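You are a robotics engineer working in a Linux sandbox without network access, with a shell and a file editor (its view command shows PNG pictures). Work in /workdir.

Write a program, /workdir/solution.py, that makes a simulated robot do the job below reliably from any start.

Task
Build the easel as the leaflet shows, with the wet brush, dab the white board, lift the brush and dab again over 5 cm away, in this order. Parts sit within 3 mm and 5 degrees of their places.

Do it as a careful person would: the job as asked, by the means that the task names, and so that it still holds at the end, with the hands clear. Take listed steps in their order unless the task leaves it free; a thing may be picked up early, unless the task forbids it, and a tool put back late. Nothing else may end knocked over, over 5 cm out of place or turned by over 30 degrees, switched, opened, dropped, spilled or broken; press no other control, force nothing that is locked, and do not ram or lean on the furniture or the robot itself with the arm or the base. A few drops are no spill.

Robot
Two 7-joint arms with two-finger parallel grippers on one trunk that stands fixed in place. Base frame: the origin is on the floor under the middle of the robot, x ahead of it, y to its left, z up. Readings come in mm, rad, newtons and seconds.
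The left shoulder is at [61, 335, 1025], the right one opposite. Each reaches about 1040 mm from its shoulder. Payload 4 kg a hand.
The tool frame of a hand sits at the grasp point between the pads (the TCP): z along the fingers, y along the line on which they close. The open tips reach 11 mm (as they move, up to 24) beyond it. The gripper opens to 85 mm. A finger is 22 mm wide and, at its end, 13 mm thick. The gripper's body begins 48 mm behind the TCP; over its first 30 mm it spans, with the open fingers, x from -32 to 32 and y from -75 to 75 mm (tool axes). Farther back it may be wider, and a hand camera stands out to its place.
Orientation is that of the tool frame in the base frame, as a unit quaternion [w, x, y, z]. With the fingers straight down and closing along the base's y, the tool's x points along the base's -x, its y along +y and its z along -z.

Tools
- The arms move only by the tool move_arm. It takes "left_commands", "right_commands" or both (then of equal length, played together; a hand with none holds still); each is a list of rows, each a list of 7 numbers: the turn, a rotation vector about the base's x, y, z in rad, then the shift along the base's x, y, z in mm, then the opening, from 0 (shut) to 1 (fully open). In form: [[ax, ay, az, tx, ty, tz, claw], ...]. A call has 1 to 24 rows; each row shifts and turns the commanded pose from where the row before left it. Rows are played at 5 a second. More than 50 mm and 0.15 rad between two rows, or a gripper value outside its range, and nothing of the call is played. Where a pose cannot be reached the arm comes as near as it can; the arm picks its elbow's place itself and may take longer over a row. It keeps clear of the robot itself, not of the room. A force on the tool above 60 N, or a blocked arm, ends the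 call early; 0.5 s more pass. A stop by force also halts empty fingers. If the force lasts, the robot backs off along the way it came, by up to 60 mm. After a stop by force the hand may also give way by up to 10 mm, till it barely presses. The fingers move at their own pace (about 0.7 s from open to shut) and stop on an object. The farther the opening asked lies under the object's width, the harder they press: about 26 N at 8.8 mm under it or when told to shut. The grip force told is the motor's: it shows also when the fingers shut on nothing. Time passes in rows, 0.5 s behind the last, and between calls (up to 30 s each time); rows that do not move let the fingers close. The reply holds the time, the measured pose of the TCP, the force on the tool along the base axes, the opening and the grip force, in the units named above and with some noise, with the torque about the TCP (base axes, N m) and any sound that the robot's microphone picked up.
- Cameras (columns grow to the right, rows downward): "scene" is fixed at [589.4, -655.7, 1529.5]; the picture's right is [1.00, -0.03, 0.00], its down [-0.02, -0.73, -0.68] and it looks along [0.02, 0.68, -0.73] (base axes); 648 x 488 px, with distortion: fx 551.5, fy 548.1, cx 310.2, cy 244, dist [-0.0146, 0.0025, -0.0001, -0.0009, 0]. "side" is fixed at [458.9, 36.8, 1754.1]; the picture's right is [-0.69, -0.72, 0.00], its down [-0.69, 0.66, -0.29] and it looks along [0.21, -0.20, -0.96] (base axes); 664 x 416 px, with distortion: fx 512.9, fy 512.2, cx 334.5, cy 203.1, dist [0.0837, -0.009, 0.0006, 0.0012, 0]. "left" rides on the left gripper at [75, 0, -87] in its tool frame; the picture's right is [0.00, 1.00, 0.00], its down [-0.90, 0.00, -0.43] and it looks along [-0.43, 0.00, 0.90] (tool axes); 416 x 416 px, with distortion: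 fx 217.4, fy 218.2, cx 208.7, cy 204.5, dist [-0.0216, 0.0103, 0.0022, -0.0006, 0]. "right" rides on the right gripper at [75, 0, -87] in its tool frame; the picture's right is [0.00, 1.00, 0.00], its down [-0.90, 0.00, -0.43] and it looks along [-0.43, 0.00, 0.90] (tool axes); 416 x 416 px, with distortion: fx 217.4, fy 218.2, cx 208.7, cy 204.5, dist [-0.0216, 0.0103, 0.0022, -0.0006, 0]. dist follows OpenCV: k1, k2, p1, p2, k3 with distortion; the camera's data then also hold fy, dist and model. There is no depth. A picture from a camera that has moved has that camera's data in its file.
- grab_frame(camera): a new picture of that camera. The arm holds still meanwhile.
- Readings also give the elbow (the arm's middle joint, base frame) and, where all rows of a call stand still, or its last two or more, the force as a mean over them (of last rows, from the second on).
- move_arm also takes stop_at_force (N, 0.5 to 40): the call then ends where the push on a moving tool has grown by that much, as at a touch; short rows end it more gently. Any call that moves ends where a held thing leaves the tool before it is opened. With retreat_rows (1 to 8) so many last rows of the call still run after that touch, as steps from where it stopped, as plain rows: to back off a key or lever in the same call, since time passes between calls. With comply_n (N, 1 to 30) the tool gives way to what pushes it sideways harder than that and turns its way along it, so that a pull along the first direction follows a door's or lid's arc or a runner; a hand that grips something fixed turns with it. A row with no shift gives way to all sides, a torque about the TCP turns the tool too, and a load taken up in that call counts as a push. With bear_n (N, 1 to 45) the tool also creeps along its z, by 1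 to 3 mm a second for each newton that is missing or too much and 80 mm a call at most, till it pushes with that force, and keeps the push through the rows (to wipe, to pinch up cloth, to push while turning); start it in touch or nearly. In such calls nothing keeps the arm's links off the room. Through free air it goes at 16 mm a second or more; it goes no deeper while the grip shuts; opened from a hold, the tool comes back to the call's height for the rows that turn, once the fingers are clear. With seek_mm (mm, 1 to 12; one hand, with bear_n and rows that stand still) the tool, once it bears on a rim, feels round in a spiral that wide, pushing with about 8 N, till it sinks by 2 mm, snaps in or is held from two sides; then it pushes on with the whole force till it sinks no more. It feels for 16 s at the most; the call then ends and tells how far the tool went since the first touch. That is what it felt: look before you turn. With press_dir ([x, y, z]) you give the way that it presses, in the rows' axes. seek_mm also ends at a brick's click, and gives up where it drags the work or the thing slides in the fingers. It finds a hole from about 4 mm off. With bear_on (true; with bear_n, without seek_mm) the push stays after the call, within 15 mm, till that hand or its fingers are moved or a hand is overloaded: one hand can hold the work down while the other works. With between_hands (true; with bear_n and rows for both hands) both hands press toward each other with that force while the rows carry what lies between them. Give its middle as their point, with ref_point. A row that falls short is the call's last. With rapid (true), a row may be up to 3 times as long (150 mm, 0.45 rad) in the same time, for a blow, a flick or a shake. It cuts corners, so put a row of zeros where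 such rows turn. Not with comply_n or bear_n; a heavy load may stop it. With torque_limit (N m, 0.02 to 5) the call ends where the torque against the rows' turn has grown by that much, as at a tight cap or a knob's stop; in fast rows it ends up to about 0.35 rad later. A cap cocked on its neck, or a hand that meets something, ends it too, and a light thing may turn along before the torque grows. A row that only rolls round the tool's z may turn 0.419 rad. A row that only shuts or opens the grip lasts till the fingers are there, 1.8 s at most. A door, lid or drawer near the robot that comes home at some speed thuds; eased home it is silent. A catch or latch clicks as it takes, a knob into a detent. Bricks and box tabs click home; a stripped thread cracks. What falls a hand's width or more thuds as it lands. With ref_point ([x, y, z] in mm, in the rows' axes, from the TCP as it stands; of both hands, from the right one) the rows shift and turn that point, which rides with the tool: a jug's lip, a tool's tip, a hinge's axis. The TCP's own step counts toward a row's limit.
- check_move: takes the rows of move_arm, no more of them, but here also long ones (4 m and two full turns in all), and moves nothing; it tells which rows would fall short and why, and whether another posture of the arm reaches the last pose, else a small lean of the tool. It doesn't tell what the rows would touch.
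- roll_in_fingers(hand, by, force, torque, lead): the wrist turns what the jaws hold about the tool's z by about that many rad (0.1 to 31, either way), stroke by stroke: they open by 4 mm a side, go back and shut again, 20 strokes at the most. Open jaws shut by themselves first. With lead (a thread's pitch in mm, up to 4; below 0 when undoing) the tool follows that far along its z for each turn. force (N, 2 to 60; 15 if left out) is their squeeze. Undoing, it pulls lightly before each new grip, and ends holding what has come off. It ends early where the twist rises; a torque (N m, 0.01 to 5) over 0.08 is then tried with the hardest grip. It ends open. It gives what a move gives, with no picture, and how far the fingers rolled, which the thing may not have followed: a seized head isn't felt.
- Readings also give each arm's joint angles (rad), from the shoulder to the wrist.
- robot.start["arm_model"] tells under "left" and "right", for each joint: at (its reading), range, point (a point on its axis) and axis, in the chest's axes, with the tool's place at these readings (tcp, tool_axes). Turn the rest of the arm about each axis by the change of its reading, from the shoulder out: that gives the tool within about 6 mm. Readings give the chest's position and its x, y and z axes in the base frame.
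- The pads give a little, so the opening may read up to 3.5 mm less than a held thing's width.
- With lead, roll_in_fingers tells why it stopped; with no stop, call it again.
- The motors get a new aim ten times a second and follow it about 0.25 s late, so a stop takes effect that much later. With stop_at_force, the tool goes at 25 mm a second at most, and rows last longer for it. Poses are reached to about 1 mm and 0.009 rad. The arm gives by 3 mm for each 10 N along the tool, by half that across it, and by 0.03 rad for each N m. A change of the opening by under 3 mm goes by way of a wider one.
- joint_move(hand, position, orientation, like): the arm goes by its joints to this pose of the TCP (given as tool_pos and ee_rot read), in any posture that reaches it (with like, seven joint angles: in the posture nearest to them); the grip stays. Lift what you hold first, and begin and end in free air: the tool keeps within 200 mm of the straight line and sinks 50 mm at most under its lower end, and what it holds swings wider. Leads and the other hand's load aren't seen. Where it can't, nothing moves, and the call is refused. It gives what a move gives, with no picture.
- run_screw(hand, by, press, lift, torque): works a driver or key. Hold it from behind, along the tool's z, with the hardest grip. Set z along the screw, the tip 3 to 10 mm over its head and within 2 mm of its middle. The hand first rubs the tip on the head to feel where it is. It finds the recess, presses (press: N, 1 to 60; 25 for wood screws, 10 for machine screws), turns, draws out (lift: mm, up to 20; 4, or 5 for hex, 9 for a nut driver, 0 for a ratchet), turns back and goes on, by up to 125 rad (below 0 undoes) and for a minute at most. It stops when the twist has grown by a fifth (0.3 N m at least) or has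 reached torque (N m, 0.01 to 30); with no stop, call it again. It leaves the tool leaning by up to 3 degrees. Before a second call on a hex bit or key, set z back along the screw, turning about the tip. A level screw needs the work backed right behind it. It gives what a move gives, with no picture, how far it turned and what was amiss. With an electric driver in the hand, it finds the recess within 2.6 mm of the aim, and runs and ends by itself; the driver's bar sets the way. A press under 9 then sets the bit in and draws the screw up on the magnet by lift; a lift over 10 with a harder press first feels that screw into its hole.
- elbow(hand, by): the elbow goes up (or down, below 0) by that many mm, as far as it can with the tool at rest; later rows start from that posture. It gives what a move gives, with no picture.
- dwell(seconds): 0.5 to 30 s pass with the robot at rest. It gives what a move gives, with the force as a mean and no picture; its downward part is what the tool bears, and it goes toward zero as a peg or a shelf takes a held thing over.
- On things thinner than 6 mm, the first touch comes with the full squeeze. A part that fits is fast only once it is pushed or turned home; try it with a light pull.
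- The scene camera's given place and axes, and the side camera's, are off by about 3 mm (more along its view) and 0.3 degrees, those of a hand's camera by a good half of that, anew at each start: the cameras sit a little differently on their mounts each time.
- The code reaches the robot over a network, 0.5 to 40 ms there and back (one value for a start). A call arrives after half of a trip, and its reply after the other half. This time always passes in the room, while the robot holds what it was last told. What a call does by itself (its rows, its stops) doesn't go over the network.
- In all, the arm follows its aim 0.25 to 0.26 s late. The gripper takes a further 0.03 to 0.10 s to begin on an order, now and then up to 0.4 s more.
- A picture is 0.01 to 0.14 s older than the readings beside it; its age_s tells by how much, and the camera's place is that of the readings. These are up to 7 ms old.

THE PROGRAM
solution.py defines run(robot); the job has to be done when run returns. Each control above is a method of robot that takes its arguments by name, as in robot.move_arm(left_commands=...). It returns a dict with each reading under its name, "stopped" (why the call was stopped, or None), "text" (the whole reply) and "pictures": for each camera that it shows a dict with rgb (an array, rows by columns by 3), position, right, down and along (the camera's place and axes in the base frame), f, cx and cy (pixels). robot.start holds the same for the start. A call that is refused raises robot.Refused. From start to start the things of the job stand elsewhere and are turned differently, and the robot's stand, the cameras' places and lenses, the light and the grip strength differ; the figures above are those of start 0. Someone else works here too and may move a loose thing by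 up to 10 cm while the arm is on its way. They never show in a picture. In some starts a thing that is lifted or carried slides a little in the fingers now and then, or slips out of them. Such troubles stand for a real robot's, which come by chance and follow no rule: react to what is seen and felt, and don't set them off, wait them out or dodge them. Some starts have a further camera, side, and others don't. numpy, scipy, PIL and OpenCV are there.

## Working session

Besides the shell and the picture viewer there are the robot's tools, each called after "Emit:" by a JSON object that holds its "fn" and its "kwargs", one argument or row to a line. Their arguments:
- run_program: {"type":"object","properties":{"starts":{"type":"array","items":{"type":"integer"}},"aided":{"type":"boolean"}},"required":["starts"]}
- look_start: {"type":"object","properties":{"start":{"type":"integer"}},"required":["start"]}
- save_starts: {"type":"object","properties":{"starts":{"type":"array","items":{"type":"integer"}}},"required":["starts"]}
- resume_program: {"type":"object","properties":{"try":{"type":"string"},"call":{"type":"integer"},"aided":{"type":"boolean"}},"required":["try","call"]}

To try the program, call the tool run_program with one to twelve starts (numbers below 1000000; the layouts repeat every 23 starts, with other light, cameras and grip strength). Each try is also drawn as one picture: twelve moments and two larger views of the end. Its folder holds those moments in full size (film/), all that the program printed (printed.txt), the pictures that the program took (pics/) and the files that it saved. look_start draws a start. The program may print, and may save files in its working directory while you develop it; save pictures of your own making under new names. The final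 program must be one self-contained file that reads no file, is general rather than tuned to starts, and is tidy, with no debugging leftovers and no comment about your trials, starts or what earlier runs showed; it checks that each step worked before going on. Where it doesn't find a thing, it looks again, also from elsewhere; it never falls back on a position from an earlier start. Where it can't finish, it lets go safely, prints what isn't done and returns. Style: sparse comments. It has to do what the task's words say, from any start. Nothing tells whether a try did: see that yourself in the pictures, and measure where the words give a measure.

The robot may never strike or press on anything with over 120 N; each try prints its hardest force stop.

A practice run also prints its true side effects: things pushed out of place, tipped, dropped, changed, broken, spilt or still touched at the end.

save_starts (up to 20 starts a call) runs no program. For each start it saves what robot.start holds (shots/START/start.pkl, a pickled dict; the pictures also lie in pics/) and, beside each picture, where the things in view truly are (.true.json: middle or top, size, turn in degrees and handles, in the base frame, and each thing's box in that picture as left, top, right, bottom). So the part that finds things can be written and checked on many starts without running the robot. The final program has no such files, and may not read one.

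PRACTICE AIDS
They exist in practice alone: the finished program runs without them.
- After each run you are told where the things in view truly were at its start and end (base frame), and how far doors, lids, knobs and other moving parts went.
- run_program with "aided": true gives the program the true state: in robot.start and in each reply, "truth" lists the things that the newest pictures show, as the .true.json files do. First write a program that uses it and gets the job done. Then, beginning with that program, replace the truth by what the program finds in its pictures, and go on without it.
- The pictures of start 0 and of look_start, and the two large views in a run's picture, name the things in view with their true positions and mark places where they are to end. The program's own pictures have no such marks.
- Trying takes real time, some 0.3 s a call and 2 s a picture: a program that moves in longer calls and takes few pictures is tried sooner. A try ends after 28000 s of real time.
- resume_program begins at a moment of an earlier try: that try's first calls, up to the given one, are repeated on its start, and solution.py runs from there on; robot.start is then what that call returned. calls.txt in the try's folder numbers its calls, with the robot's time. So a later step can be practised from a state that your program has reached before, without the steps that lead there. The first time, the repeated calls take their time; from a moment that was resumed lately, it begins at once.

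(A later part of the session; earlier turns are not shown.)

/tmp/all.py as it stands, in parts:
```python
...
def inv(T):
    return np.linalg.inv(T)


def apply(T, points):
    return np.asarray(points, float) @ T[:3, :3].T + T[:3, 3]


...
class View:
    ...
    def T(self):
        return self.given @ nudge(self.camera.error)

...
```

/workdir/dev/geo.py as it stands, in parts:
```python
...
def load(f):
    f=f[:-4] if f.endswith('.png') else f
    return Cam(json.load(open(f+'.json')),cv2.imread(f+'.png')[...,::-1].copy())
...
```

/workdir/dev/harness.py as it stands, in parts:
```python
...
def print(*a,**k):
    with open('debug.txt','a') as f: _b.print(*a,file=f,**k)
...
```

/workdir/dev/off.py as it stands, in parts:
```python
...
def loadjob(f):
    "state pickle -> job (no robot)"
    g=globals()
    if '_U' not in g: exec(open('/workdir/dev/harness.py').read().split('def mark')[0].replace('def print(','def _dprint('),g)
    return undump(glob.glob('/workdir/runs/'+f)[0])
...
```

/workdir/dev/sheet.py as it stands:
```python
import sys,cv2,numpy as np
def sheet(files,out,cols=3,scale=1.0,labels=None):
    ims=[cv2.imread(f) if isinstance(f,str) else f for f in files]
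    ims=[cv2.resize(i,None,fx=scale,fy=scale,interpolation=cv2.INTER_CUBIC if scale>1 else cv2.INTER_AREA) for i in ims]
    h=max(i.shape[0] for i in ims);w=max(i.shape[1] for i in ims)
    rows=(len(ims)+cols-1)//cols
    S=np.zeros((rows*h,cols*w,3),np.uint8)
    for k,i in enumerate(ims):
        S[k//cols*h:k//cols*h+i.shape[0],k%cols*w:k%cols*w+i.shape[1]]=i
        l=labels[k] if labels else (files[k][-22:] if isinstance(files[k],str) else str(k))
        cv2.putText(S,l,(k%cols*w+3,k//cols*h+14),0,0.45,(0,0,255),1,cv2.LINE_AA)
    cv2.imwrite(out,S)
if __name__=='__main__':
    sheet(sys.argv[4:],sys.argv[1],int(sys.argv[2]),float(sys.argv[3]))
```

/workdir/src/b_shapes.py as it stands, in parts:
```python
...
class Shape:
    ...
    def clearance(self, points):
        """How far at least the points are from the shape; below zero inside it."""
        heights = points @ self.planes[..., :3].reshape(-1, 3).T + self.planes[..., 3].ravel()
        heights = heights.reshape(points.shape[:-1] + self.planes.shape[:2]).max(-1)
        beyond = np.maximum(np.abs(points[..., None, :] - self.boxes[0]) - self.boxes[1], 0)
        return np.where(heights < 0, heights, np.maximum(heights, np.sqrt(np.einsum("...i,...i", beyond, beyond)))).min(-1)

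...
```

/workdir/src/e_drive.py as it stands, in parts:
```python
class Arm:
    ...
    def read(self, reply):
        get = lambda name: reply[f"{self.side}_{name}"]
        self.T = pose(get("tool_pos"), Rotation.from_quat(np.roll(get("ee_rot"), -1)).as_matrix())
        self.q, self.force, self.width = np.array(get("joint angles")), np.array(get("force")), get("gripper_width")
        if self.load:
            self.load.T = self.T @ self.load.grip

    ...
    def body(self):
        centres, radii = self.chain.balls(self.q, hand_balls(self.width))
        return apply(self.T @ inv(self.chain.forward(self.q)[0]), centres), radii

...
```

```bash
cd /workdir; for d in runs/044*; do echo $d; awk '/== bar/{f=1} f' $d/debug.txt | grep -E "seated|verify board|TRUE|Setback|paint|Not done|hold b|== board|== again" | cut -c1-150 | sed 's/  */ /g'; grep -c Setback $d/debug.txt; done
```

```text
runs/044_start112
 hold board right 82 3.8 -20.0 4 [-0.46 1.26 -0.66 0.69 -0.26 1.2 1.57]
 seated [ 0.17 0.26 -0.16 -1.04 0.41 0.03] [0.3 0.1 0.4] [ -0.72 -29.29 49.42]
 seated [-0.08 -0.33 -0.26 -1.71 0.29 -0.21] [0.9 0.8 0.8] [ -0.15 -28.98 49.09]
 verify board 0.81 [257. 317.] [-0.11 0.37 0.07 -0.14 0.24 -0.18]
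== board call 405 t 862 cpu 235 [np.float64(0.85), np.float64(0.97), np.float64(0.87), np.float64(0.96)]
TRUE board [ 0.2 -2. 148. ]
 hold brush right 29 5.0 0.0 11 [ 0.87 0.95 1.03 1.47 -0.86 1.2 -1.2 ]
 paint 0.0 0.552
TRUE d0 [ 0.1 -1. 148. ]
 paint 0.0 0.728
TRUE d1 [ 0.1 -1. 148. ]
 seated [-2.25 0.08 0.19 0.69 -0.39 -4.31] [-0.8 -2.1 1.7] [ 0.69 -0.39 23.69]
 seated [-1.59 -0.16 0.27 -0.23 -0.32 -3.49] [-0.9 -1.6 1.3] [-0.23 -0.32 24.51]
 verify board 0.77 [172. 224.] [ 0.04 -0.09 -0.14 0.81 2.03 0.55]
Not done: the cheek and the cheek and the cross bar did not stay in place.
TRUE check [ -2. -0.2 148. ]
 hold board left 8 0.2 0.0 4 [-0.04 0.95 0.05 1.14 -0.85 1.54 -1.27]
 seated [-0.2 -0.01 -0.2 -1.24 0.59 -0.08] [0.4 1. 2.8] [ -0.23 -29.05 49.24]
 verify board 0.84 [196. 234.] [ 0.03 0.38 0.31 -0.04 -0.19 -0.43]
== again call 527 t 1070 cpu 283 [np.float64(0.91), np.float64(0.98), np.float64(0.93), np.float64(0.9)]
 verify board 0.78 [176. 226.] [-0.2 0.59 0.04 -0.19 0.66 0.2 ]
TRUE again [ -0.9 -1.1 148. ]
1
runs/044_start113
 hold board left 56 1.1 0.0 4 [ 0.23 1.09 0.16 0.92 -1.15 1.03 -1.42]
 seated [-0.2 0.12 -0.05 -0.99 0.1 0.81] [0.3 0. 0.1] [ 0.26 -28.8 50.1 ]
 verify board 0.76 [180. 237.] [ 0.01 0.47 0.4 0.33 -0.42 0.48]
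== board call 266 t 585 cpu 165 [np.float64(0.76), np.float64(0.87), np.float64(0.92), np.float64(0.96)]
TRUE board [ 1.3 -1.8 148. ]
 hold brush right 52 0.5 0.0 11 [-0.09 1.01 -0.93 1.39 0.99 1.38 0.58]
 paint 0.0 0.573
TRUE d0 [ 1.3 -1.8 148. ]
 paint 0.0 0.705
TRUE d1 [ 1.1 -0.9 148. ]
 seated [-1.34 -0.25 0.15 -0.38 0.14 0.17] [-0.4 -0.5 1.1] [-0.38 -9.86 28.17]
 verify board 0.87 [193. 223.] [ 0.13 -0.24 -0.18 0.21 -0.9 0.45]
TRUE check [ 1.1 -0.9 148. ]
 hold board left 8 0.2 0.0 4 [-0.05 1.05 0.11 0.9 -0.87 1.69 -1.3 ]
 seated [-0.04 -0.06 0. -1.16 -0.15 0.74] [0.6 1.7 0.1] [ 0.21 -28.68 49.99]
 verify board 0.78 [184. 236.] [ 0. 0.52 0.44 0.65 -0.14 0.59]
== again call 366 t 759 cpu 213 [np.float64(0.92), np.float64(0.86), np.float64(0.96), np.float64(0.93)]
 verify board 0.87 [190. 220.] [ 0.24 0.5 0.03 -0.12 -0.15 0.36]
TRUE again [ 1.3 -1.8 148. ]
0
runs/044_start114
 hold board right 63 0.6 -4.0 4 [-0.49 1.15 -0.39 0.86 -0.59 1.05 -1.49]
 seated [ 0.1 -0.1 0.25 -0.75 -0.49 0.2 ] [-1. -0.6 2.1] [ 0.32 -28.35 49.34]
 verify board 0.81 [188. 231.] [ 0.04 0.13 0.09 -0.42 -0.54 0.27]
== board call 262 t 526 cpu 142 [np.float64(0.8), np.float64(0.82), np.float64(0.72), np.float64(0.87)]
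TRUE board [ 0.9 -2. 148. ]
 hold brush right 32 0.9 0.0 11 [-0.16 0.89 -0.77 1.45 0.67 1.06 0.79]
 paint 0.0 0.024
 paint 0.0 0.45
TRUE d0 [ 0.9 -1.1 148. ]
 paint 0.0 0.344
TRUE d1 [ 0.9 -1.1 148. ]
 seated [-0.75 0.1 0.04 -0.75 -0.74 -3.93] [-0.7 -0.3 1.3] [-0.75 9.26 24.07]
 verify board 0.86 [192. 224.] [ 0.06 -0.26 0.07 0.57 -0.66 0.74]
TRUE check [ 0.9 -1.1 148. ]
 hold board right 11 0.2 0.0 4 [ 0.17 1.05 0.53 1. -1.22 1.74 -1.24]
 seated [ 0.06 0.2 0.43 -0.84 -1.19 0.48] [-0.3 -0.1 1.3] [ 1.08 -28.88 49.77]
 seated [ 0.12 -0.61 0.27 -3.51 0.02 0.82] [ 0.5 0.2 -0.2] [ -0.23 -29.99 50.43]
 verify board 0.8 [187. 233.] [ 0.08 0.64 -0.18 -0.2 -0.11 0.32]
== again call 384 t 724 cpu 181 [np.float64(0.87), np.float64(0.81), np.float64(0.93), np.float64(0.9)]
 verify board 0.84 [186. 221.] [-0.02 0.82 0.13 -0.32 0.03 0.48]
TRUE again [ -0.1 -2. 148. ]
0
runs/044_start115
 hold board right 74 2.4 -14.0 4 [-0.46 1.37 -0.93 0.51 0.04 1.32 1.51]
 seated [ 0.09 -0.26 0.18 -0.83 -1.36 0.5 ] [0.9 0.8 0.8] [ 1.21 -28.08 49.58]
 seated [ 0.03 -0.04 -0.1 -1.55 -0.69 0.49] [ 0.9 0.4 -0.4] [ 0.64 -29.14 49.85]
 verify board 0.86 [266. 308.] [-0.01 0.59 -0.13 -0.61 -0.47 0.66]
== board call 238 t 525 cpu 151 [np.float64(0.85), np.float64(0.69), np.float64(0.88), np.float64(0.92)]
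TRUE board [ 1.2 -1.9 148. ]
 hold brush right 52 0.5 0.0 11 [ 0.25 0.71 -0.25 1.64 0.55 0.91 1.11]
 paint 0.0 0.337
TRUE d0 [ 1.2 -1.9 148. ]
 paint 0.0 0.017
 paint 0.0 0.637
TRUE d1 [ 0.1 -1. 148. ]
 seated [ 2.09 0.1 0.05 -0.4 0.61 -1.75] [-0.8 0.5 -0.4] [-0.4 10.61 26.25]
 verify board 0.89 [200. 225.] [ 0.04 -0.24 -0.15 -0.06 -0.6 0.53]
TRUE check [ 0.1 -1. 148. ]
 hold board left 8 0.2 0.0 4 [ 0.18 0.96 0.44 1.18 -1.12 1.66 -1.17]
 seated [-0.3 0.06 -0.02 -1.88 0.99 0.64] [0.8 0.6 0. ] [ -0.47 -29.6 50.14]
 verify board 0.83 [194. 234.] [-0.15 0.39 0.52 0.41 0.69 0.35]
== again call 351 t 701 cpu 188 [np.float64(0.89), np.float64(0.77), np.float64(0.8), np.float64(0.92)]
 verify board 0.88 [199. 226.] [ 0.11 0.4 0.02 -0.53 -0.34 0.48]
TRUE again [ 1.2 -1.9 148. ]
0
runs/044_start116
 hold board right 71 1.6 -11.0 4 [-0.22 1.24 -0.5 0.67 -0.42 1.13 -1.59]
 seated [-0.04 0.05 -0.02 -1.34 1. 1.32] [-0.2 -0.1 0.3] [ -0.93 -28.89 50.64]
 seated [ 0.34 -0.09 -0.27 -1.28 0.14 1.1 ] [0. 0.3 1.1] [ -0.74 -28.64 50.35]
 verify board 0.71 [169. 237.] [-0.04 0.66 0.1 -0.55 0.63 0.6 ]
== board call 228 t 508 cpu 154 [np.float64(0.85), np.float64(0.97), np.float64(0.72), np.float64(0.93)]
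TRUE board [ -0.7 -1.2 148. ]
 hold brush right 33 1.0 0.0 11 [-0.1 0.93 -0.81 1.4 0.71 1.11 0.45]
 paint 0.0 0.619
TRUE d0 [ -0.7 -1.2 148. ]
 paint 0.0 0.426
TRUE d1 [ -0.7 -1.2 148. ]
 seated [ 0.81 0.22 0.29 -0.53 -1.52 -0.41] [ 0.5 -0.4 -0.4] [ -0.53 -11.52 27.59]
 verify board 0.86 [190. 221.] [ 0.15 0.15 -0.36 -0.02 0.72 0.64]
TRUE check [ -0.7 -1.2 148. ]
 hold board right 11 1.0 0.0 4 [ 0.36 0.78 0.46 1.6 -1.36 1.27 -1.24]
 seated [ 0.19 -0.07 0.26 -1.18 0.09 0.81] [ 0.1 -0.4 -0.2] [ -0.43 -28.65 50.06]
 verify board 0.75 [177. 238.] [ 0.03 0.32 -0.01 0.15 0.67 0.64]
== again call 330 t 699 cpu 202 [np.float64(0.89), np.float64(0.92), np.float64(0.85), np.float64(0.94)]
 verify board 0.88 [193. 221.] [ 0.15 0.38 -0.12 -0.01 0.36 0.69]
TRUE again [ -0.7 -1.2 148. ]
0
runs/044_start117
 hold board right 66 1.1 -8.0 4 [-0.5 1.44 -1.34 0.61 0.46 1.33 1.41]
 seated [ 0.2 -0.03 -0.06 -0.9 -0.05 0.63] [ 0.4 -0.1 0.2] [ -0.31 -28.5 49.83]
 verify board 0.86 [227. 265.] [-0.13 0.54 -0.02 0.06 0.78 0.37]
== board call 290 t 674 cpu 181 [np.float64(0.82), np.float64(0.99), np.float64(0.87), np.float64(0.94)]
TRUE board [ -1. -1. 148.]
 hold brush right 32 0.9 0.0 11 [ 0.29 0.76 0.18 1.45 -0.15 0.94 1.45]
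 paint 0.0 0.488
TRUE d0 [ -0. -1. 148.]
 paint 0.0 0.4
TRUE d1 [ -1. -1. 148.]
 seated [ 1.94 -0.03 -0.24 0.45 0.34 -1.94] [ 0. 0.1 -0.2] [ 0.45 10.34 26.06]
 verify board 0.82 [202. 247.] [-0.11 -0.28 -0.13 0.43 0.7 0.81]
TRUE check [ -1. -1. 148.]
 hold board left 8 0.2 0.0 4 [ 0.39 0.93 0.77 1.43 -1.32 1.72 -1.05]
 seated [-0.12 -0.04 -0.2 -1.58 0.34 0.09] [-0.2 1.4 -0.2] [ -0.13 -29.28 49.48]
 verify board 0.75 [181. 242.] [-0.12 0.88 0.11 0.34 0.36 0.07]
== again call 396 t 859 cpu 231 [np.float64(0.9), np.float64(0.99), np.float64(0.96), np.float64(0.94)]
 verify board 0.81 [202. 251.] [-0.11 0.79 -0.05 -0.35 -0.43 0.45]
TRUE again [ -0. -1. 148.]
0
runs/044_start118
 hold board right 59 0.4 0.0 4 [-0.24 0.98 -0.03 1.2 -1.05 1. -1.21]
 seated [ 0.03 0.15 0.15 -0.07 0.03 1.42] [-0.5 -0.1 0.5] [ -0.08 -27.81 50.46]
 verify board 0.65 [159. 242.] [-0.08 0.04 -0.08 -0.37 0.92 0.96]
== board call 263 t 588 cpu 183 [np.float64(0.91), np.float64(0.78), np.float64(0.64), np.float64(0.93), 0.62]
TRUE board [ 0.1 -1. 148. ]
 hold brush right 32 1.1 0.0 11 [ 0.02 0.76 -0.45 1.55 0.4 0.93 0.57]
 paint 0.0 0.376
TRUE d0 [ 0.1 -1. 148. ]
 paint 0.0 0.49
TRUE d1 [ -1. -0.1 148. ]
 seated [ 1.03 0.12 -0.04 0.75 2.3 0.63] [0.9 0.1 0.3] [ 0.75 12.3 28.63]
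 verify board 0.76 [169. 223.] [ 0.14 -0.35 -0.11 0.18 1.5 0.91]
TRUE check [ -1. -0.1 148. ]
 hold board left 8 0.2 0.0 4 [-0.04 1. 0.07 1.03 -0.86 1.6 -1.28]
 seated [ 0.07 -0.22 0.2 -2.49 -0.84 0.69] [1.1 0.5 0.6] [ 0.71 -29.7 50.21]
 seated [-0.11 -0.08 -0.16 -1.83 0.78 0.87] [1.1 0.1 0.2] [ -0.59 -29.25 50.28]
 verify board 0.7 [188. 269.] [ 0.03 0.83 0.29 -0.28 0.71 0.79]
== again call 389 t 806 cpu 238 [np.float64(0.92), np.float64(0.83), np.float64(0.93), np.float64(0.94)]
 verify board 0.75 [165. 220.] [ 0.08 0.6 -0.05 -0.67 0.11 0.54]
TRUE again [ 0.1 -1. 148. ]
0
runs/044_start119
 hold board right 70 1.5 -11.0 4 [-0.41 1.25 -0.64 0.72 -0.29 1.14 1.58]
 seated [ 0.26 -0.19 0.05 -0.93 0.09 1.37] [ 0.2 -0.6 1. ] [ -0.55 -28.07 50.48]
 verify board 0.71 [183. 258.] [-0.19 -0.15 -0.01 -0.54 1.1 0.95]
== board call 256 t 532 cpu 136 [np.float64(0.89), np.float64(0.97), np.float64(0.95), np.float64(0.93)]
TRUE board [ -0.8 -1.1 148. ]
 hold brush right 52 0.6 0.0 11 [0.45 0.84 0.14 1.33 0.11 1.15 0.84]
 paint 0.0 0.609
TRUE d0 [ 0.2 -1. 148. ]
 paint 0.0 0.607
TRUE d1 [ -0.8 -1.1 148. ]
 seated [-0.04 0.05 -0.1 -1. 1.17 0.22] [0.2 0.6 0.4] [-1. 1.17 28.22]
 verify board 0.83 [185. 222.] [-0.15 -0.46 -0.08 0.11 1.67 -0.13]
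TRUE check [ -0.8 -1.1 148. ]
 hold board left 8 0.2 0.0 4 [ 0.1 1.07 0.48 0.93 -1.14 1.81 -1.2 ]
 seated [-0.11 0.05 0.1 -1.31 -0.3 -0.08] [ 0.9 -0.1 1.1] [ 0.5 -29.21 49.28]
 verify board 0.75 [196. 262.] [-0.15 0.79 0.49 0.67 -0.24 0.02]
== again call 359 t 718 cpu 192 [np.float64(0.96), np.float64(0.99), np.float64(0.96), np.float64(0.92)]
 verify board 0.85 [189. 222.] [-0.16 0.57 0.01 -0.76 -0.36 0.19]
TRUE again [ 1.3 -1.8 148. ]
0
```

```bash
cd /workdir; d=runs/044_start112; grep -n -B12 -A22 Setback $d/debug.txt | cut -c1-170 | sed 's/  */ /g' | head -70; echo ......; awk '/== d1/{f=1} f' $d/debug.txt | cut -c1-170| sed 's/  */ /g' | head -50
```

```text
93- slot cheek 0.64 [ 1.13 0.21 0.1 -0.03 -0.07 -3.89]
94- slot cross bar 0.99 [ 0.04 -0.05 -0.03 -0.04 -0.18 -0.04]
95- stayed parts tray 0.75 [ 87. 137. 122. 187. 99. 100.] [-0.76 0.4 -0. -0.14]
96- there cheek 0.65 [122. 187.]
97- hold cheek left 0 0.7 0.0 5 [ 0.33 0.46 0.24 2.04 -0.53 0.17 0.33]
98- slot cheek 1.0 [-0.02 -0.03 0. 0.06 0. -0.04]
99- slot cross bar 0.96 [-0.03 0.19 -0.03 -0.14 0.01 0.99]
100- stayed parts tray 0.97 [112. 122. 95. 95. 99. 103.] [ 0.13 -0.34 0. 0.15]
101- approach None [-0.59 -0.71 -0. 0.24 -0.09 0.38] [ 0.5 -0.2 -0.5]
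102- width 4.7 [0.7 0.3 0.9]
103- lifted None 4.7 [-0.6 0.4 0.9]
104- load cheek 126 28 0.16 [ 0.06 -1.27 -28.73 0.01 -1.01 -0.22]
105:Setback: the cheek slipped out of the fingers.
106- Traceback (most recent call last):
107- File "solution.py", line 2119, in attempt
108- return step()
109- File "solution.py", line 1928, in install
110- views = self.seat(thing, group)
111- File "solution.py", line 1859, in seat
112- hover = hovers[self.bring(thing, base, hovers, np.arange(len(hovers)), [above(0, 0, 0)] * len(hovers))]
113- ~~~~~~~~~~^^^^^^^^^^^^^^^^^^^^^^^^^^^^^^^^^^^^^^^^^^^^^^^^^^^^^^^^^^^^^^^^^^^^^^^^^^^^^
114- File "solution.py", line 1817, in bring
115- i = arm.travel(goals @ back, costs, margin=0 if last else 3,
116- check=lambda i, q: arm.chain.follow(q, [ends[i] @ back]) is not None)
117- File "solution.py", line 965, in travel
118- if self.run_along(path) or (2 < distance(self.T, goals[i])[0] < 15 and self.move(goals[i], stop_at_force=10)):
119- ~~~~~~~~~~~~~~^^^^^^
120- File "solution.py", line 957, in run_along
121- return (n and self.play(path[:n], settle=0)) or self.play(path[n:], stop_at_force=5)
122- ~~~~~~~~~^^^^^^^^^^^^^^^^^^^^
123- File "solution.py", line 761, in play
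124- reply = self.call("move_arm", **{f"{self.side}_commands": rows[i:i + 24]}, **options)
125- File "solution.py", line 749, in call
126- raise Slipped(arm, arm.unload())
127-<run_path>.Slipped: the cheek slipped out of the fingers
......
== d1 call 448 t 947 cpu 256 
TRUE d1 [ 0.1 -1. 148. ]
 stayed brush rest 0.79 [ 98. 124.] [ 0.63 -2.5 -0. -0.98]
 load brush 60 0 0.76 [-0.57 0.28 1.62 0.05 3.3 0. ]
 above [-0.06 -0.07 -0.01 -0.56 0.44 11.76]
 down [-0.14 0.02 -0.02 -0.77 0.44 4.29] [ 0. -2. 1.7]
 stayed brush rest 0.85 [111. 131.] [ 0.52 0.13 -0. 0.7 ]
 load brush 65 0 0.78 [ 0.04 -0.13 0.89 0.1 -2.91 -0. ]
 above [-0.06 -0.15 -0.05 0.54 0.18 12.78]
 down [0.19 0.09 0.11 0.57 0.21 3. ] [-0.8 -2.1 1.7]
 load brush 33 28 0.11 [ 0.13 -0.62 -7.31 0.07 -2.44 -0. ]
 seated [-2.25 0.08 0.19 0.69 -0.39 -4.31] [-0.8 -2.1 1.7] [ 0.69 -0.39 23.69]
 stayed brush rest 0.82 [ 99. 121.] [-0.02 -0.2 -0. -0.33]
 load brush 65 0 0.83 [-0.02 0.5 5.99 -0.07 0. -0. ]
 above [-0.46 0.18 0.05 0.2 -0.09 13.07]
 down [ 0.01 -0.16 0.13 -0.31 0.31 1.41] [-0.9 -1.6 1.3]
 load brush 29 28 0.1 [ 0.06 -0.64 -4.9 0.14 -1.6 -0. ]
 seated [-1.59 -0.16 0.27 -0.23 -0.32 -3.49] [-0.9 -1.6 1.3] [-0.23 -0.32 24.51]
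 stayed brush rest 0.7 [ 94. 157. 140. 188.] [0.07 0.79 0. 1.21]
 verify brush 0.76 [141. 187.] [ 1.09 -0.18 -0.02 0.03 0.24 1.28]
== back call 483 t 998 cpu 274 
 stayed foot 0.74 [227. 271. 43. 67. 40. 56. 70. 101. 156. 224.] [-0.59 0.32 -0. -0.27]
 verify cheek 0.77 [48. 62.] [-0.1 -3.4 -0.21 -4.26 0.53 -0.88]
 verify cheek 0.7 [46. 65.] [ 0.22 -2.08 -0.09 -4. 0.23 -0.62]
 verify cross bar 0.85 [ 87. 103.] [-0.36 -0.47 -0.37 0.27 3.4 -0.21]
 verify board 0.77 [172. 224.] [ 0.04 -0.09 -0.14 0.81 2.03 0.55]
Not done: the cheek and the cheek and the cross bar did not stay in place.
== check call 495 t 1028 cpu 277 
TRUE check [ -2. -0.2 148. ]
 stayed foot 0.92 [112. 116. 12. 15. 21. 28. 24. 28. 166. 177.] [-1.69 0.83 0. 0.35]
 there board 0.97 [170. 176.]
 hold board left 8 0.2 0.0 4 [-0.04 0.95 0.05 1.14 -0.85 1.54 -1.27]
 stayed foot 0.73 [141. 148. 21. 52. 22. 74. 84. 109. 50. 54.] [ 0.4 -0.75 0. 0.02]
 approach None [-1.41 0.42 0.57 -0.13 -0.12 0.2 ] [0. 0.8 0.1]
 width 3.3 [-1. 0.2 -0.5]
 lifted None 3.3 [-0.3 0.3 -1. ]
 load board 242 0 0.92 [0.04 0.07 0.29 0.27 0.03 0.1 ]
 stayed foot 0.64 [229. 244. 41. 127. 33. 101. 74. 113.] [ 0.19 -0.02 -0. -0.06]
 load board 63 0 0.77 [-0.01 0.35 -0.45 -0.03 0.05 -0.05]
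 above [ 0.17 0.05 -0.05 -0.9 0.46 24.25]
 down [-0.14 -0.01 -0.16 -1.33 0.68 0.38] [0.4 1. 2.8]
 load board 78 0 0.78 [ 0.09 -0.19 -0.46 -0.03 -0.06 -0. ]
 seated [-0.2 -0.01 -0.2 -1.24 0.59 -0.08] [0.4 1. 2.8] [ -0.23 -29.05 49.24]
 stayed foot 0.75 [222. 228. 33. 71. 35. 92. 67. 108. 214. 263.] [-0.33 -0.08 -0. -0.07]
 verify board 0.84 [196. 234.] [ 0.03 0.38 0.31 -0.04 -0.19 -0.43]
== again call 527 t 1070 cpu 283 [np.float64(0.91), np.float64(0.98), np.float64(0.93), np.float64(0.9)]
 stayed foot 0.77 [246. 263. 38. 63. 35. 56. 70. 103. 157. 227.] [ 1.47 -0.18 -0. 0.09]
 verify cheek 0.74 [47. 64.] [-0.19 -1.57 -0.47 -1.57 0.15 -0.82]
 verify cheek 0.83 [45. 55.] [-0.09 -0.32 -0.29 -1.24 -0.12 -0.93]
 verify cross bar 0.9 [ 90. 100.] [ 0.11 -0.77 0.48 -0.05 0.81 0.05]
```

```bash
cd /workdir; cat > /tmp/c1.py <<'E'
exec(open('/workdir/dev/off.py').read())
run='044_start112'
job=loadjob(run+'/state_d1.pkl');w=job.world;log=pickle.load(open(f'/workdir/runs/{run}/log.pkl','rb'))
arm=job.brush.holder;print(arm.side)
for i in range(405,496):
    c,k,r=log[i]
    if 'left_tool_pos' not in r: print(i,c,k);continue
    for a in w.arms: a.read(r)
    if arm.side+'_commands' not in k: continue
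    ce,ra=arm.body();D=np.array([p.shape.clearance(apply(inv(p.T),ce))-ra for p in job.easel[1:]]);p,b=np.unravel_index(D.argmin(),D.shape)
    print(i,arm.T[:3,3],arm.force,r['right_moment'],round(D.min(),1),job.easel[1+p].name,b,apply(inv(arm.T),ce[b]),ra[b],apply(inv(job.easel[1+p].T),ce[b]))
E
python /tmp/c1.py | sed 's/  */ /g' | tail -52; ls runs/044_start112/pics | tail -50 | head -30 | tr '\n' ' '
```

```text
436 [495.2 -15.3 862.8] [-0.6 0.1 -0.3] [0.0, -0.04, 0.0] 29.4 board 44 [ 82. -0. -101.] 24.0 [-55.44 -33.33 187.32]
437 [455.2 -11.3 871.2] [-0.3 0.1 -0.1] [0.0, 0.0, 0.02] 69.8 cheek 2 [ 5. 12.85 17.25] 7.0 [ 2.03 -104.86 109.24]
438 grab_frame {'camera': 'left'}
439 grab_frame {'camera': 'scene'}
440 grab_frame {'camera': 'side'}
442 [473.4 58.7 867.4] [-0.1 1. -0.5] [0.02, 0.01, -0.01] 59.0 board 44 [ 82. 0. -101.] 24.0 [-85.04 37.68 184.06]
443 grab_frame {'camera': 'left'}
444 grab_frame {'camera': 'right'}
445 [496.8 55.8 864.2] [-0.5 0.4 0.1] [0.01, 0.01, 0.03] 35.4 board 44 [ 82. -0. -101.] 24.0 [-61.44 37.34 187.07]
446 [503.2 55.4 862.8] [-1. 0.3 1.1] [-0.01, -0.01, 0.03] 29.1 board 44 [ 82. -0. -101.] 24.0 [-55.15 37.75 187.4 ]
447 [463.1 58.4 872.4] [-0.1 -0.7 0.4] [0.0, 0.01, 0.02] 68.8 board 44 [ 82. -0. -101.] 24.0 [-94.84 35.88 186.15]
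448 grab_frame {'camera': 'left'}
449 grab_frame {'camera': 'scene'}
450 grab_frame {'camera': 'side'}
451 [ 669.2 -270.1 848.5] [-0.3 -0.9 -0.3] [-0.02, 0.0, -0.03] 155.0 board 42 [ -44. 0. -114.] 21.0 [ 95.7 -225.02 203.74]
452 [ 641.3 -242.4 841.3] [ 0.6 -1.1 0.7] [0.01, 0.01, 0.01] 120.1 board 42 [ -44. 0. -114.] 21.0 [ 68.03 -200.65 188.93]
453 [ 575.3 -170.9 817.6] [-0.6 0. -0.6] [0.0, 0.01, 0.02] 39.5 board 42 [ -44. 0. -114.] 21.0 [ 3.63 -136.52 147.09]
454 grab_frame {'camera': 'scene'}
455 grab_frame {'camera': 'side'}
456 grab_frame {'camera': 'right'}
457 [ 571.6 -144.3 787.2] [-0.8 -3.3 -0.5] [0.04, -0.01, 0.0] 20.5 board 42 [ -44. 0. -114.] 21.0 [ 6.24 -117.3 118.85]
458 [ 571.8 -144.3 779.7] [ 0. -2. 1.7] [0.08, 0.01, 0.02] 20.9 board 42 [ -44. -0. -114.] 21.0 [ 8.23 -117.46 111.67]
459 [ 571.5 -143.6 787.6] [-0.6 -2.9 -0.3] [-0.05, -0.01, 0.05] 19.5 board 42 [ -44. -0. -114.] 21.0 [ 5.84 -116.3 119.05]
460 [ 573.5 -170.5 814.9] [-0.4 0.2 0.9] [-0.01, 0.01, 0.0] 46.3 board 42 [ -44. 0. -114.] 21.0 [ 2.99 -143.25 146.66]
461 grab_frame {'camera': 'scene'}
462 grab_frame {'camera': 'side'}
463 grab_frame {'camera': 'right'}
464 [ 570.2 -144.1 788.3] [-0.2 -1.4 -0.5] [-0.01, -0.03, 0.02] 14.5 board 42 [ -44. 0. -114.] 21.0 [ 3.94 -111.49 117.28]
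465 [ 570.2 -144.1 778.6] [-0.8 -2.1 1.7] [-0.02, -0.01, 0.04] 14.3 board 42 [ -44. 0. -114.] 21.0 [ 5.86 -111.1 107.56]
466 grab_frame {'camera': 'scene'}
467 grab_frame {'camera': 'side'}
468 grab_frame {'camera': 'right'}
469 [ 571. -143.2 796.2] [-0.1 -0.3 -0.1] [0.03, -0.01, 0.02] 13.4 board 42 [ -44. 0. -114.] 21.0 [ 1.93 -110.45 124.85]
470 [ 574.2 -170.3 823.2] [-0.4 0. -0.2] [0.01, -0.02, 0.0] 34.8 board 42 [ -44. 0. -114.] 21.0 [ 0.83 -131.78 150.31]
471 grab_frame {'camera': 'scene'}
472 grab_frame {'camera': 'side'}
473 grab_frame {'camera': 'right'}
474 [ 570.5 -143.2 790.6] [-1.5 -3.4 -0.3] [0.02, 0.03, 0.1] 9.7 board 42 [ -44. 0. -114.] 21.0 [ 2.82 -106.66 117.71]
475 [ 571.1 -143.5 779.1] [-0.9 -1.6 1.3] [-0.05, -0.01, 0.05] 9.3 board 42 [ -44. 0. -114.] 21.0 [ 6.94 -105.87 106.51]
476 grab_frame {'camera': 'scene'}
477 grab_frame {'camera': 'side'}
478 grab_frame {'camera': 'right'}
479 [ 571.2 -143.5 779.2] [0. 0.5 0.7] [0.02, 0.02, -0.02] 9.3 board 42 [ -44. 0. -114.] 21.0 [ 6.7 -105.9 106.54]
480 [ 572. -140.5 839.1] [ 0.4 -0.4 0.1] [0.01, -0.02, -0.03] 6.3 board 42 [ -44. -0. -114.] 21.0 [ -8.36 -102.52 164.38]
481 grab_frame {'camera': 'scene'}
482 grab_frame {'camera': 'side'}
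483 grab_frame {'camera': 'right'}
487 [ 448.7 -499.6 1061. ] [-0.9 -0.8 -0.2] [0.02, -0.01, 0.02] 394.2 board 27 [ 0. -69. -44.] 12.0 [-128.29 -451.78 291.47]
490 grab_frame {'camera': 'left'}
493 [ 522.8 -170.1 931.3] [ 0.1 -1.5 -0.4] [-0.03, 0.0, -0.03] 90.4 board 2 [ 5. 20.15 16.26] 7.0 [ -16.15 -172.33 135.6 ]
494 grab_frame {'camera': 'right'}
495 [ 450.3 -499.6 1061.7] [ 0.3 -0.3 0.5] [0.0, 0.01, -0.01] 393.6 board 27 [ 0. -69. -44.] 12.0 [-126.8 -451.42 292.31]
520_scene.json 520_scene.png 521_side.json 521_side.png 522_right.json 522_right.png 529_left.json 529_left.png 533_right.json 533_right.png 535_scene.json 535_scene.png 536_side.json 536_side.png 537_scene.json 537_scene.png 538_side.json 538_side.png 541_left.json 541_left.png 547_left.json 547_left.png 552_left.json 552_left.png 553_right.json 553_right.png 554_scene.json 554_scene.png 555_side.json 555_side.png 
```

```bash
cd /workdir; cat src/f_x_slide.py; grep -E "foot [0-9]" runs/044_start112/debug.txt; ls runs/044_start112/film | tr '\n' ' '; python - <<'E'
import cv2,glob
fs=sorted(glob.glob('/workdir/runs/044_start112/pics/*_s*.png'))
a=[f for f in fs if 'side' in f][-1];b=[f for f in fs if 'scene' in f][-1]
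A=cv2.imread(a);B=cv2.imread(b)
import numpy as np
A=cv2.resize(A[60:360,150:550],None,fx=1.8,fy=1.8,interpolation=2);B=cv2.resize(B[100:400,120:520],None,fx=1.8,fy=1.8,interpolation=2)
cv2.imwrite('/workdir/out/p.png',np.hstack([A,B]))
E
```

```text
# ---------------------------------------------------------------- sliding the foot

def foot_path(world, foot, keep_off, content):
    """Poses through which the foot can slide to a handy place, facing the robot; one pose if it is at one.

    The built easel is to keep off the points given, each with a distance and a weight;
    a place that is worse than the best by no more than content will do.
    """
    steps = np.array([10.0, 10.0, 10 * DEG])
    start = np.r_[foot.T[:2, 3], yaw_of(foot.T)]
    axes = [start[i] + steps[i] * np.arange(-n, n + 1) for i, n in enumerate((17, 17, 27))]
    x, y, yaw = np.meshgrid(*axes, indexing="ij")
    span = np.arange(-280, 281, 4)
    room = world.nearest(lattice(start[0] + span, start[1] + span, world.table + 20), [foot]).reshape(len(span), -1)
    rim = np.vstack([fence(75, 65, 0), box(-75, 75, -65, 65, 0, 0)[::2]]) @ (1, 1j, 0)
    rim = (x + 1j * y)[..., None] + np.exp(1j * yaw)[..., None] * rim
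    free = room[tuple(np.round((part - middle - span[0]) / 4).astype(int)
                      for part, middle in zip((rim.real, rim.imag), start))].min(-1)
    overhang = world.edge - rim.real.min(-1)
    toll = 3 * ramp(free, 45, 0) ** 2 + 30 * ramp(free, 8, -4) + 30 * ramp(overhang, 0, 40) + 3 * ramp(x, 720, 800)
    behind = np.stack([x - 30 * np.sin(yaw), y + 30 * np.cos(yaw)], -1)
    stretch = np.linalg.norm(behind - world.arms[0].chain.shoulder[:2], axis=-1)
    unhandy = (3 * (wrap(yaw + 100 * DEG) / (10 * DEG)) ** 2 + 12 * (np.maximum(stretch - 640, 0) / 40) ** 2
               + 2 * (np.maximum(np.abs(y - 20) - 40, 0) / 30) ** 2 + 4 * toll + 100 * ramp(overhang, -4, 20))
    for point, reach, weight in keep_off:
        unhandy += weight * ramp(np.hypot(x - point[0], y - point[1]), reach, 0.75 * reach)
    lengths = np.linalg.norm(lattice(*[(-1, 0, 1)] * 3), axis=1).reshape(3, 3, 3)
    value = unhandy
    for _ in range(45):
        value = np.minimum(value, grey_erosion(value, structure=-lengths, mode="nearest") + toll)
    nodes = [np.array(x.shape) // 2]
    while unhandy[tuple(nodes[-1])] > value[tuple(nodes[-1])] + content * (len(nodes) == 1) and len(nodes) < 45:
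        near = np.clip(nodes[-1] + lattice(*[(-1, 0, 1)] * 3).astype(int), 0, np.array(x.shape) - 1)
        nodes.append(near[np.argmin(value[tuple(near.T)] + np.where(lengths.ravel() > 0, lengths.ravel(), np.inf))])
    places = start + steps * (nodes - nodes[0])
    places[1:-1] = uniform_filter1d(places, 3, axis=0)[1:-1]
    return np.array([flat(x, y, world.table, yaw) for x, y, yaw in places])


def wall_presses():
    """Tool poses, in the foot's frame, with the shut fingers 6 mm outside a wall: [wall, spot, lean and roll]."""
    tips, presses = hand_balls(0)[:4], []
    for wall, spot, out, aside, roll in lattice(range(4), (-35, 0, 35), (3, 20, 36), (-25, 0, 25), range(4)):
        T = turn(Y * out * DEG) @ turn(X * aside * DEG) @ turn(Z * roll * np.pi / 2) @ turn(Y * np.pi)
        centres = apply(T, tips[:, :3])
        place = np.array([(75, 65)[int(wall) % 2] + 13, spot * (1 if wall < 2 else -1), 11.5])
        place -= (centres[:, 0].min(), centres[:, 1].mean(), centres[:, 2].min())
        presses.append(turn(Z * wall * np.pi / 2) @ shift(place) @ T)
    return np.reshape(presses, (4, 3, -1, 4, 4))


def press_progress(arm, foot, path, presses):
    """For each press, the arm's postures along the path, how many steps it lasts, and its strain."""
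    world, hand = arm.world, hand_balls(0)
    postures, lasts, strain = np.zeros((len(presses), len(path), 7)), np.zeros(len(presses), int), np.zeros(len(presses))
    goals = path[0] @ presses
    wrists = np.linalg.norm(goals[:, :3, 3] - 310 * goals[:, :3, 2] - arm.chain.shoulder, axis=1)
    balls = hand[:, :3] @ np.swapaxes(goals[:, :3, :3], 1, 2) + goals[:, None, :3, 3]
    live = np.flatnonzero((wrists < 735) & ((world.nearest(balls, [foot]) - hand[:, 3]).min(1) > 3))
    if len(live):
        q, cost = arm.chain.solve(goals[live])
        live, q = live[cost < 4], q[cost < 4]
    for k, place in enumerate(path):
        if not len(live):
            break
        q, good = arm.chain.advance(q, place @ presses[live])
        centres, radii = arm.chain.balls(q, hand)
        now = arm.chain.strain(q)
        good &= (now < 4) & ((world.clearance(centres, [foot], low=True) - radii).min(1) > 3)
        live, q = live[good], q[good]
        postures[live, k], lasts[live], strain[live] = q, k, np.maximum(strain[live], now[good])
    return postures, lasts, strain


def strokes(world, foot, path):
    """Ways for the two hands to slide the foot between them, best first: (steps, a press for each arm)."""
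    presses, hand = wall_presses(), hand_balls(0)
    flat_presses, numbers = presses.reshape(-1, 4, 4), np.arange(presses[..., 0, 0].size).reshape(presses.shape[:3])
    runs = [press_progress(arm, foot, path, flat_presses) for arm in world.arms]
    found = []
    for wall, spot in np.ndindex(4, 3):
        sides = []
        for arm, (postures, lasts, strain), own in zip(world.arms, runs, (numbers[wall, spot], numbers[wall - 2, spot])):
            best = [i for i in sorted(own, key=lambda i: strain[i] - lasts[i])[:10] if lasts[i]]
            sides.append([(i, lasts[i], strain[i], *arm.chain.balls(postures[i, :lasts[i] + 1], hand)) for i in best])
        for (i, n, a, these, radii), (j, m, b, those, _) in itertools.product(*sides):
            steps = min(n, m)
            apart = np.linalg.norm(these[:steps + 1, :, None] - those[:steps + 1, None], axis=-1) - radii - radii[:, None]
            steps = int(np.logical_and.accumulate(apart.min((1, 2)) > 26).sum()) - 1
            if steps > 0:
                found.append((steps - 0.4 * (a + b) - 0.4 * (spot != 1), steps, flat_presses[[i, j]]))
    return [(steps, pair) for _, steps, pair in sorted(found, key=lambda stroke: -stroke[0])]
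   stayed foot 0.78 [235. 300.] [-0.01 -0.65  0.   -0.12]
   stayed foot 1.0 [771. 774.] [3.01 2.18 0.   0.28]
   foot 7 16 [698.67  20.46 741.53 147.49  -0.     0.  ] [-11.21  -5.59   0.   -10.88  -0.     0.  ]
   stayed foot 0.93 [249. 266.] [ 0.61  0.5   0.   -0.06]
   stayed foot 1.0 [774. 774.] [ 3.31 -2.64  0.    1.01]
   foot 14 14 [ 654.45   28.79  741.53 -154.33    0.     -0.  ] [-22.08  84.89   0.   -61.82   0.    -0.  ]
   stayed foot 0.95 [250. 262.] [0.48 0.31 0.   0.01]
   stayed foot 1.0 [766. 767.] [-3.25 -1.85  0.   -0.88]
   foot 8 8 [582.7   20.33 741.53 -95.29  -0.    -0.  ] [-12.13   7.36   0.    -0.95  -0.    -0.  ]
   stayed foot 0.92 [258. 280.] [0.24 0.42 0.   0.04]
   stayed foot 1.0 [761. 765.] [-0.81 -0.65  0.   -0.85]
   foot 1 1 [573.8   10.14 741.53 -96.37   0.     0.  ] [ 0.09  1.11  0.   -1.09  0.    0.  ]
   stayed foot 0.96 [313. 324.] [ 0.59 -0.24 -0.    0.06]
   stayed foot 0.97 [312. 323.] [ 0.47 -0.05 -0.    0.01]
   stayed foot 0.85 [276. 324.] [-0.94  0.06 -0.   -0.07]
   stayed foot 0.8 [261. 327.] [-0.5  -0.19 -0.    0.15]
   stayed foot 0.91 [296. 325.] [ 0.79  0.14 -0.   -0.09]
   stayed foot 0.95 [308. 326.] [ 0.04  0.01 -0.   -0.01]
   stayed foot 0.86 [283. 327.] [-0.25 -0.14 -0.    0.15]
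   stayed foot 0.82 [302. 331. 115. 175.] [-0.04  0.16 -0.   -0.28]
   stayed foot 0.85 [318. 338. 170. 238.] [ 0.72 -0.18 -0.    0.15]
   stayed foot 0.81 [276. 290. 169. 232. 238. 323.] [ 0.09  0.16 -0.   -0.1 ]
   stayed foot 0.8 [282. 320. 128. 170.  96. 146.] [-0.61 -0.48 -0.    0.04]
   stayed foot 0.75 [241. 323. 118. 156.  78. 132. 202. 239.] [ 0.16 -0.61 -0.    0.  ]
   stayed foot 0.86 [164. 175.  34.  41.  96. 125.  95. 111.] [ 0.62  0.87 -0.   -0.08]
   stayed foot 0.87 [164. 175.  35.  40.  98. 128.  94. 105.] [ 0.04  0.1  -0.   -0.04]
   stayed foot 0.84 [208. 215.  49.  59.  80. 103. 117. 131. 242. 319.] [-0.27 -0.09 -0.    0.09]
   stayed foot 0.79 [149. 166.  15.  21.  34.  47.  30.  32. 136. 195.] [-1.36 -0.63 -0.    0.08]
   stayed foot 0.79 [146. 165.  15.  25.  24.  35.  32.  32. 136. 190.] [ 0.45  0.2  -0.    0.15]
   stayed foot 0.74 [227. 271.  43.  67.  40.  56.  70. 101. 156. 224.] [-0.59  0.32 -0.   -0.27]
   stayed foot 0.92 [112. 116.  12.  15.  21.  28.  24.  28. 166. 177.] [-1.69  0.83  0.    0.35]
   stayed foot 0.73 [141. 148.  21.  52.  22.  74.  84. 109.  50.  54.] [ 0.4  -0.75  0.    0.02]
   stayed foot 0.64 [229. 244.  41. 127.  33. 101.  74. 113.] [ 0.19 -0.02 -0.   -0.06]
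   stayed foot 0.75 [222. 228.  33.  71.  35.  92.  67. 108. 214. 263.] [-0.33 -0.08 -0.   -0.07]
   stayed foot 0.77 [246. 263.  38.  63.  35.  56.  70. 103. 157. 227.] [ 1.47 -0.18 -0.    0.09]
00_0s.png 01_98s.png 02_169s.png 03_289s.png 04_469s.png 05_588s.png 06_707s.png 07_862s.png 08_961s.png 09_998s.png 10_1030s.png 11_1101s.png 
```

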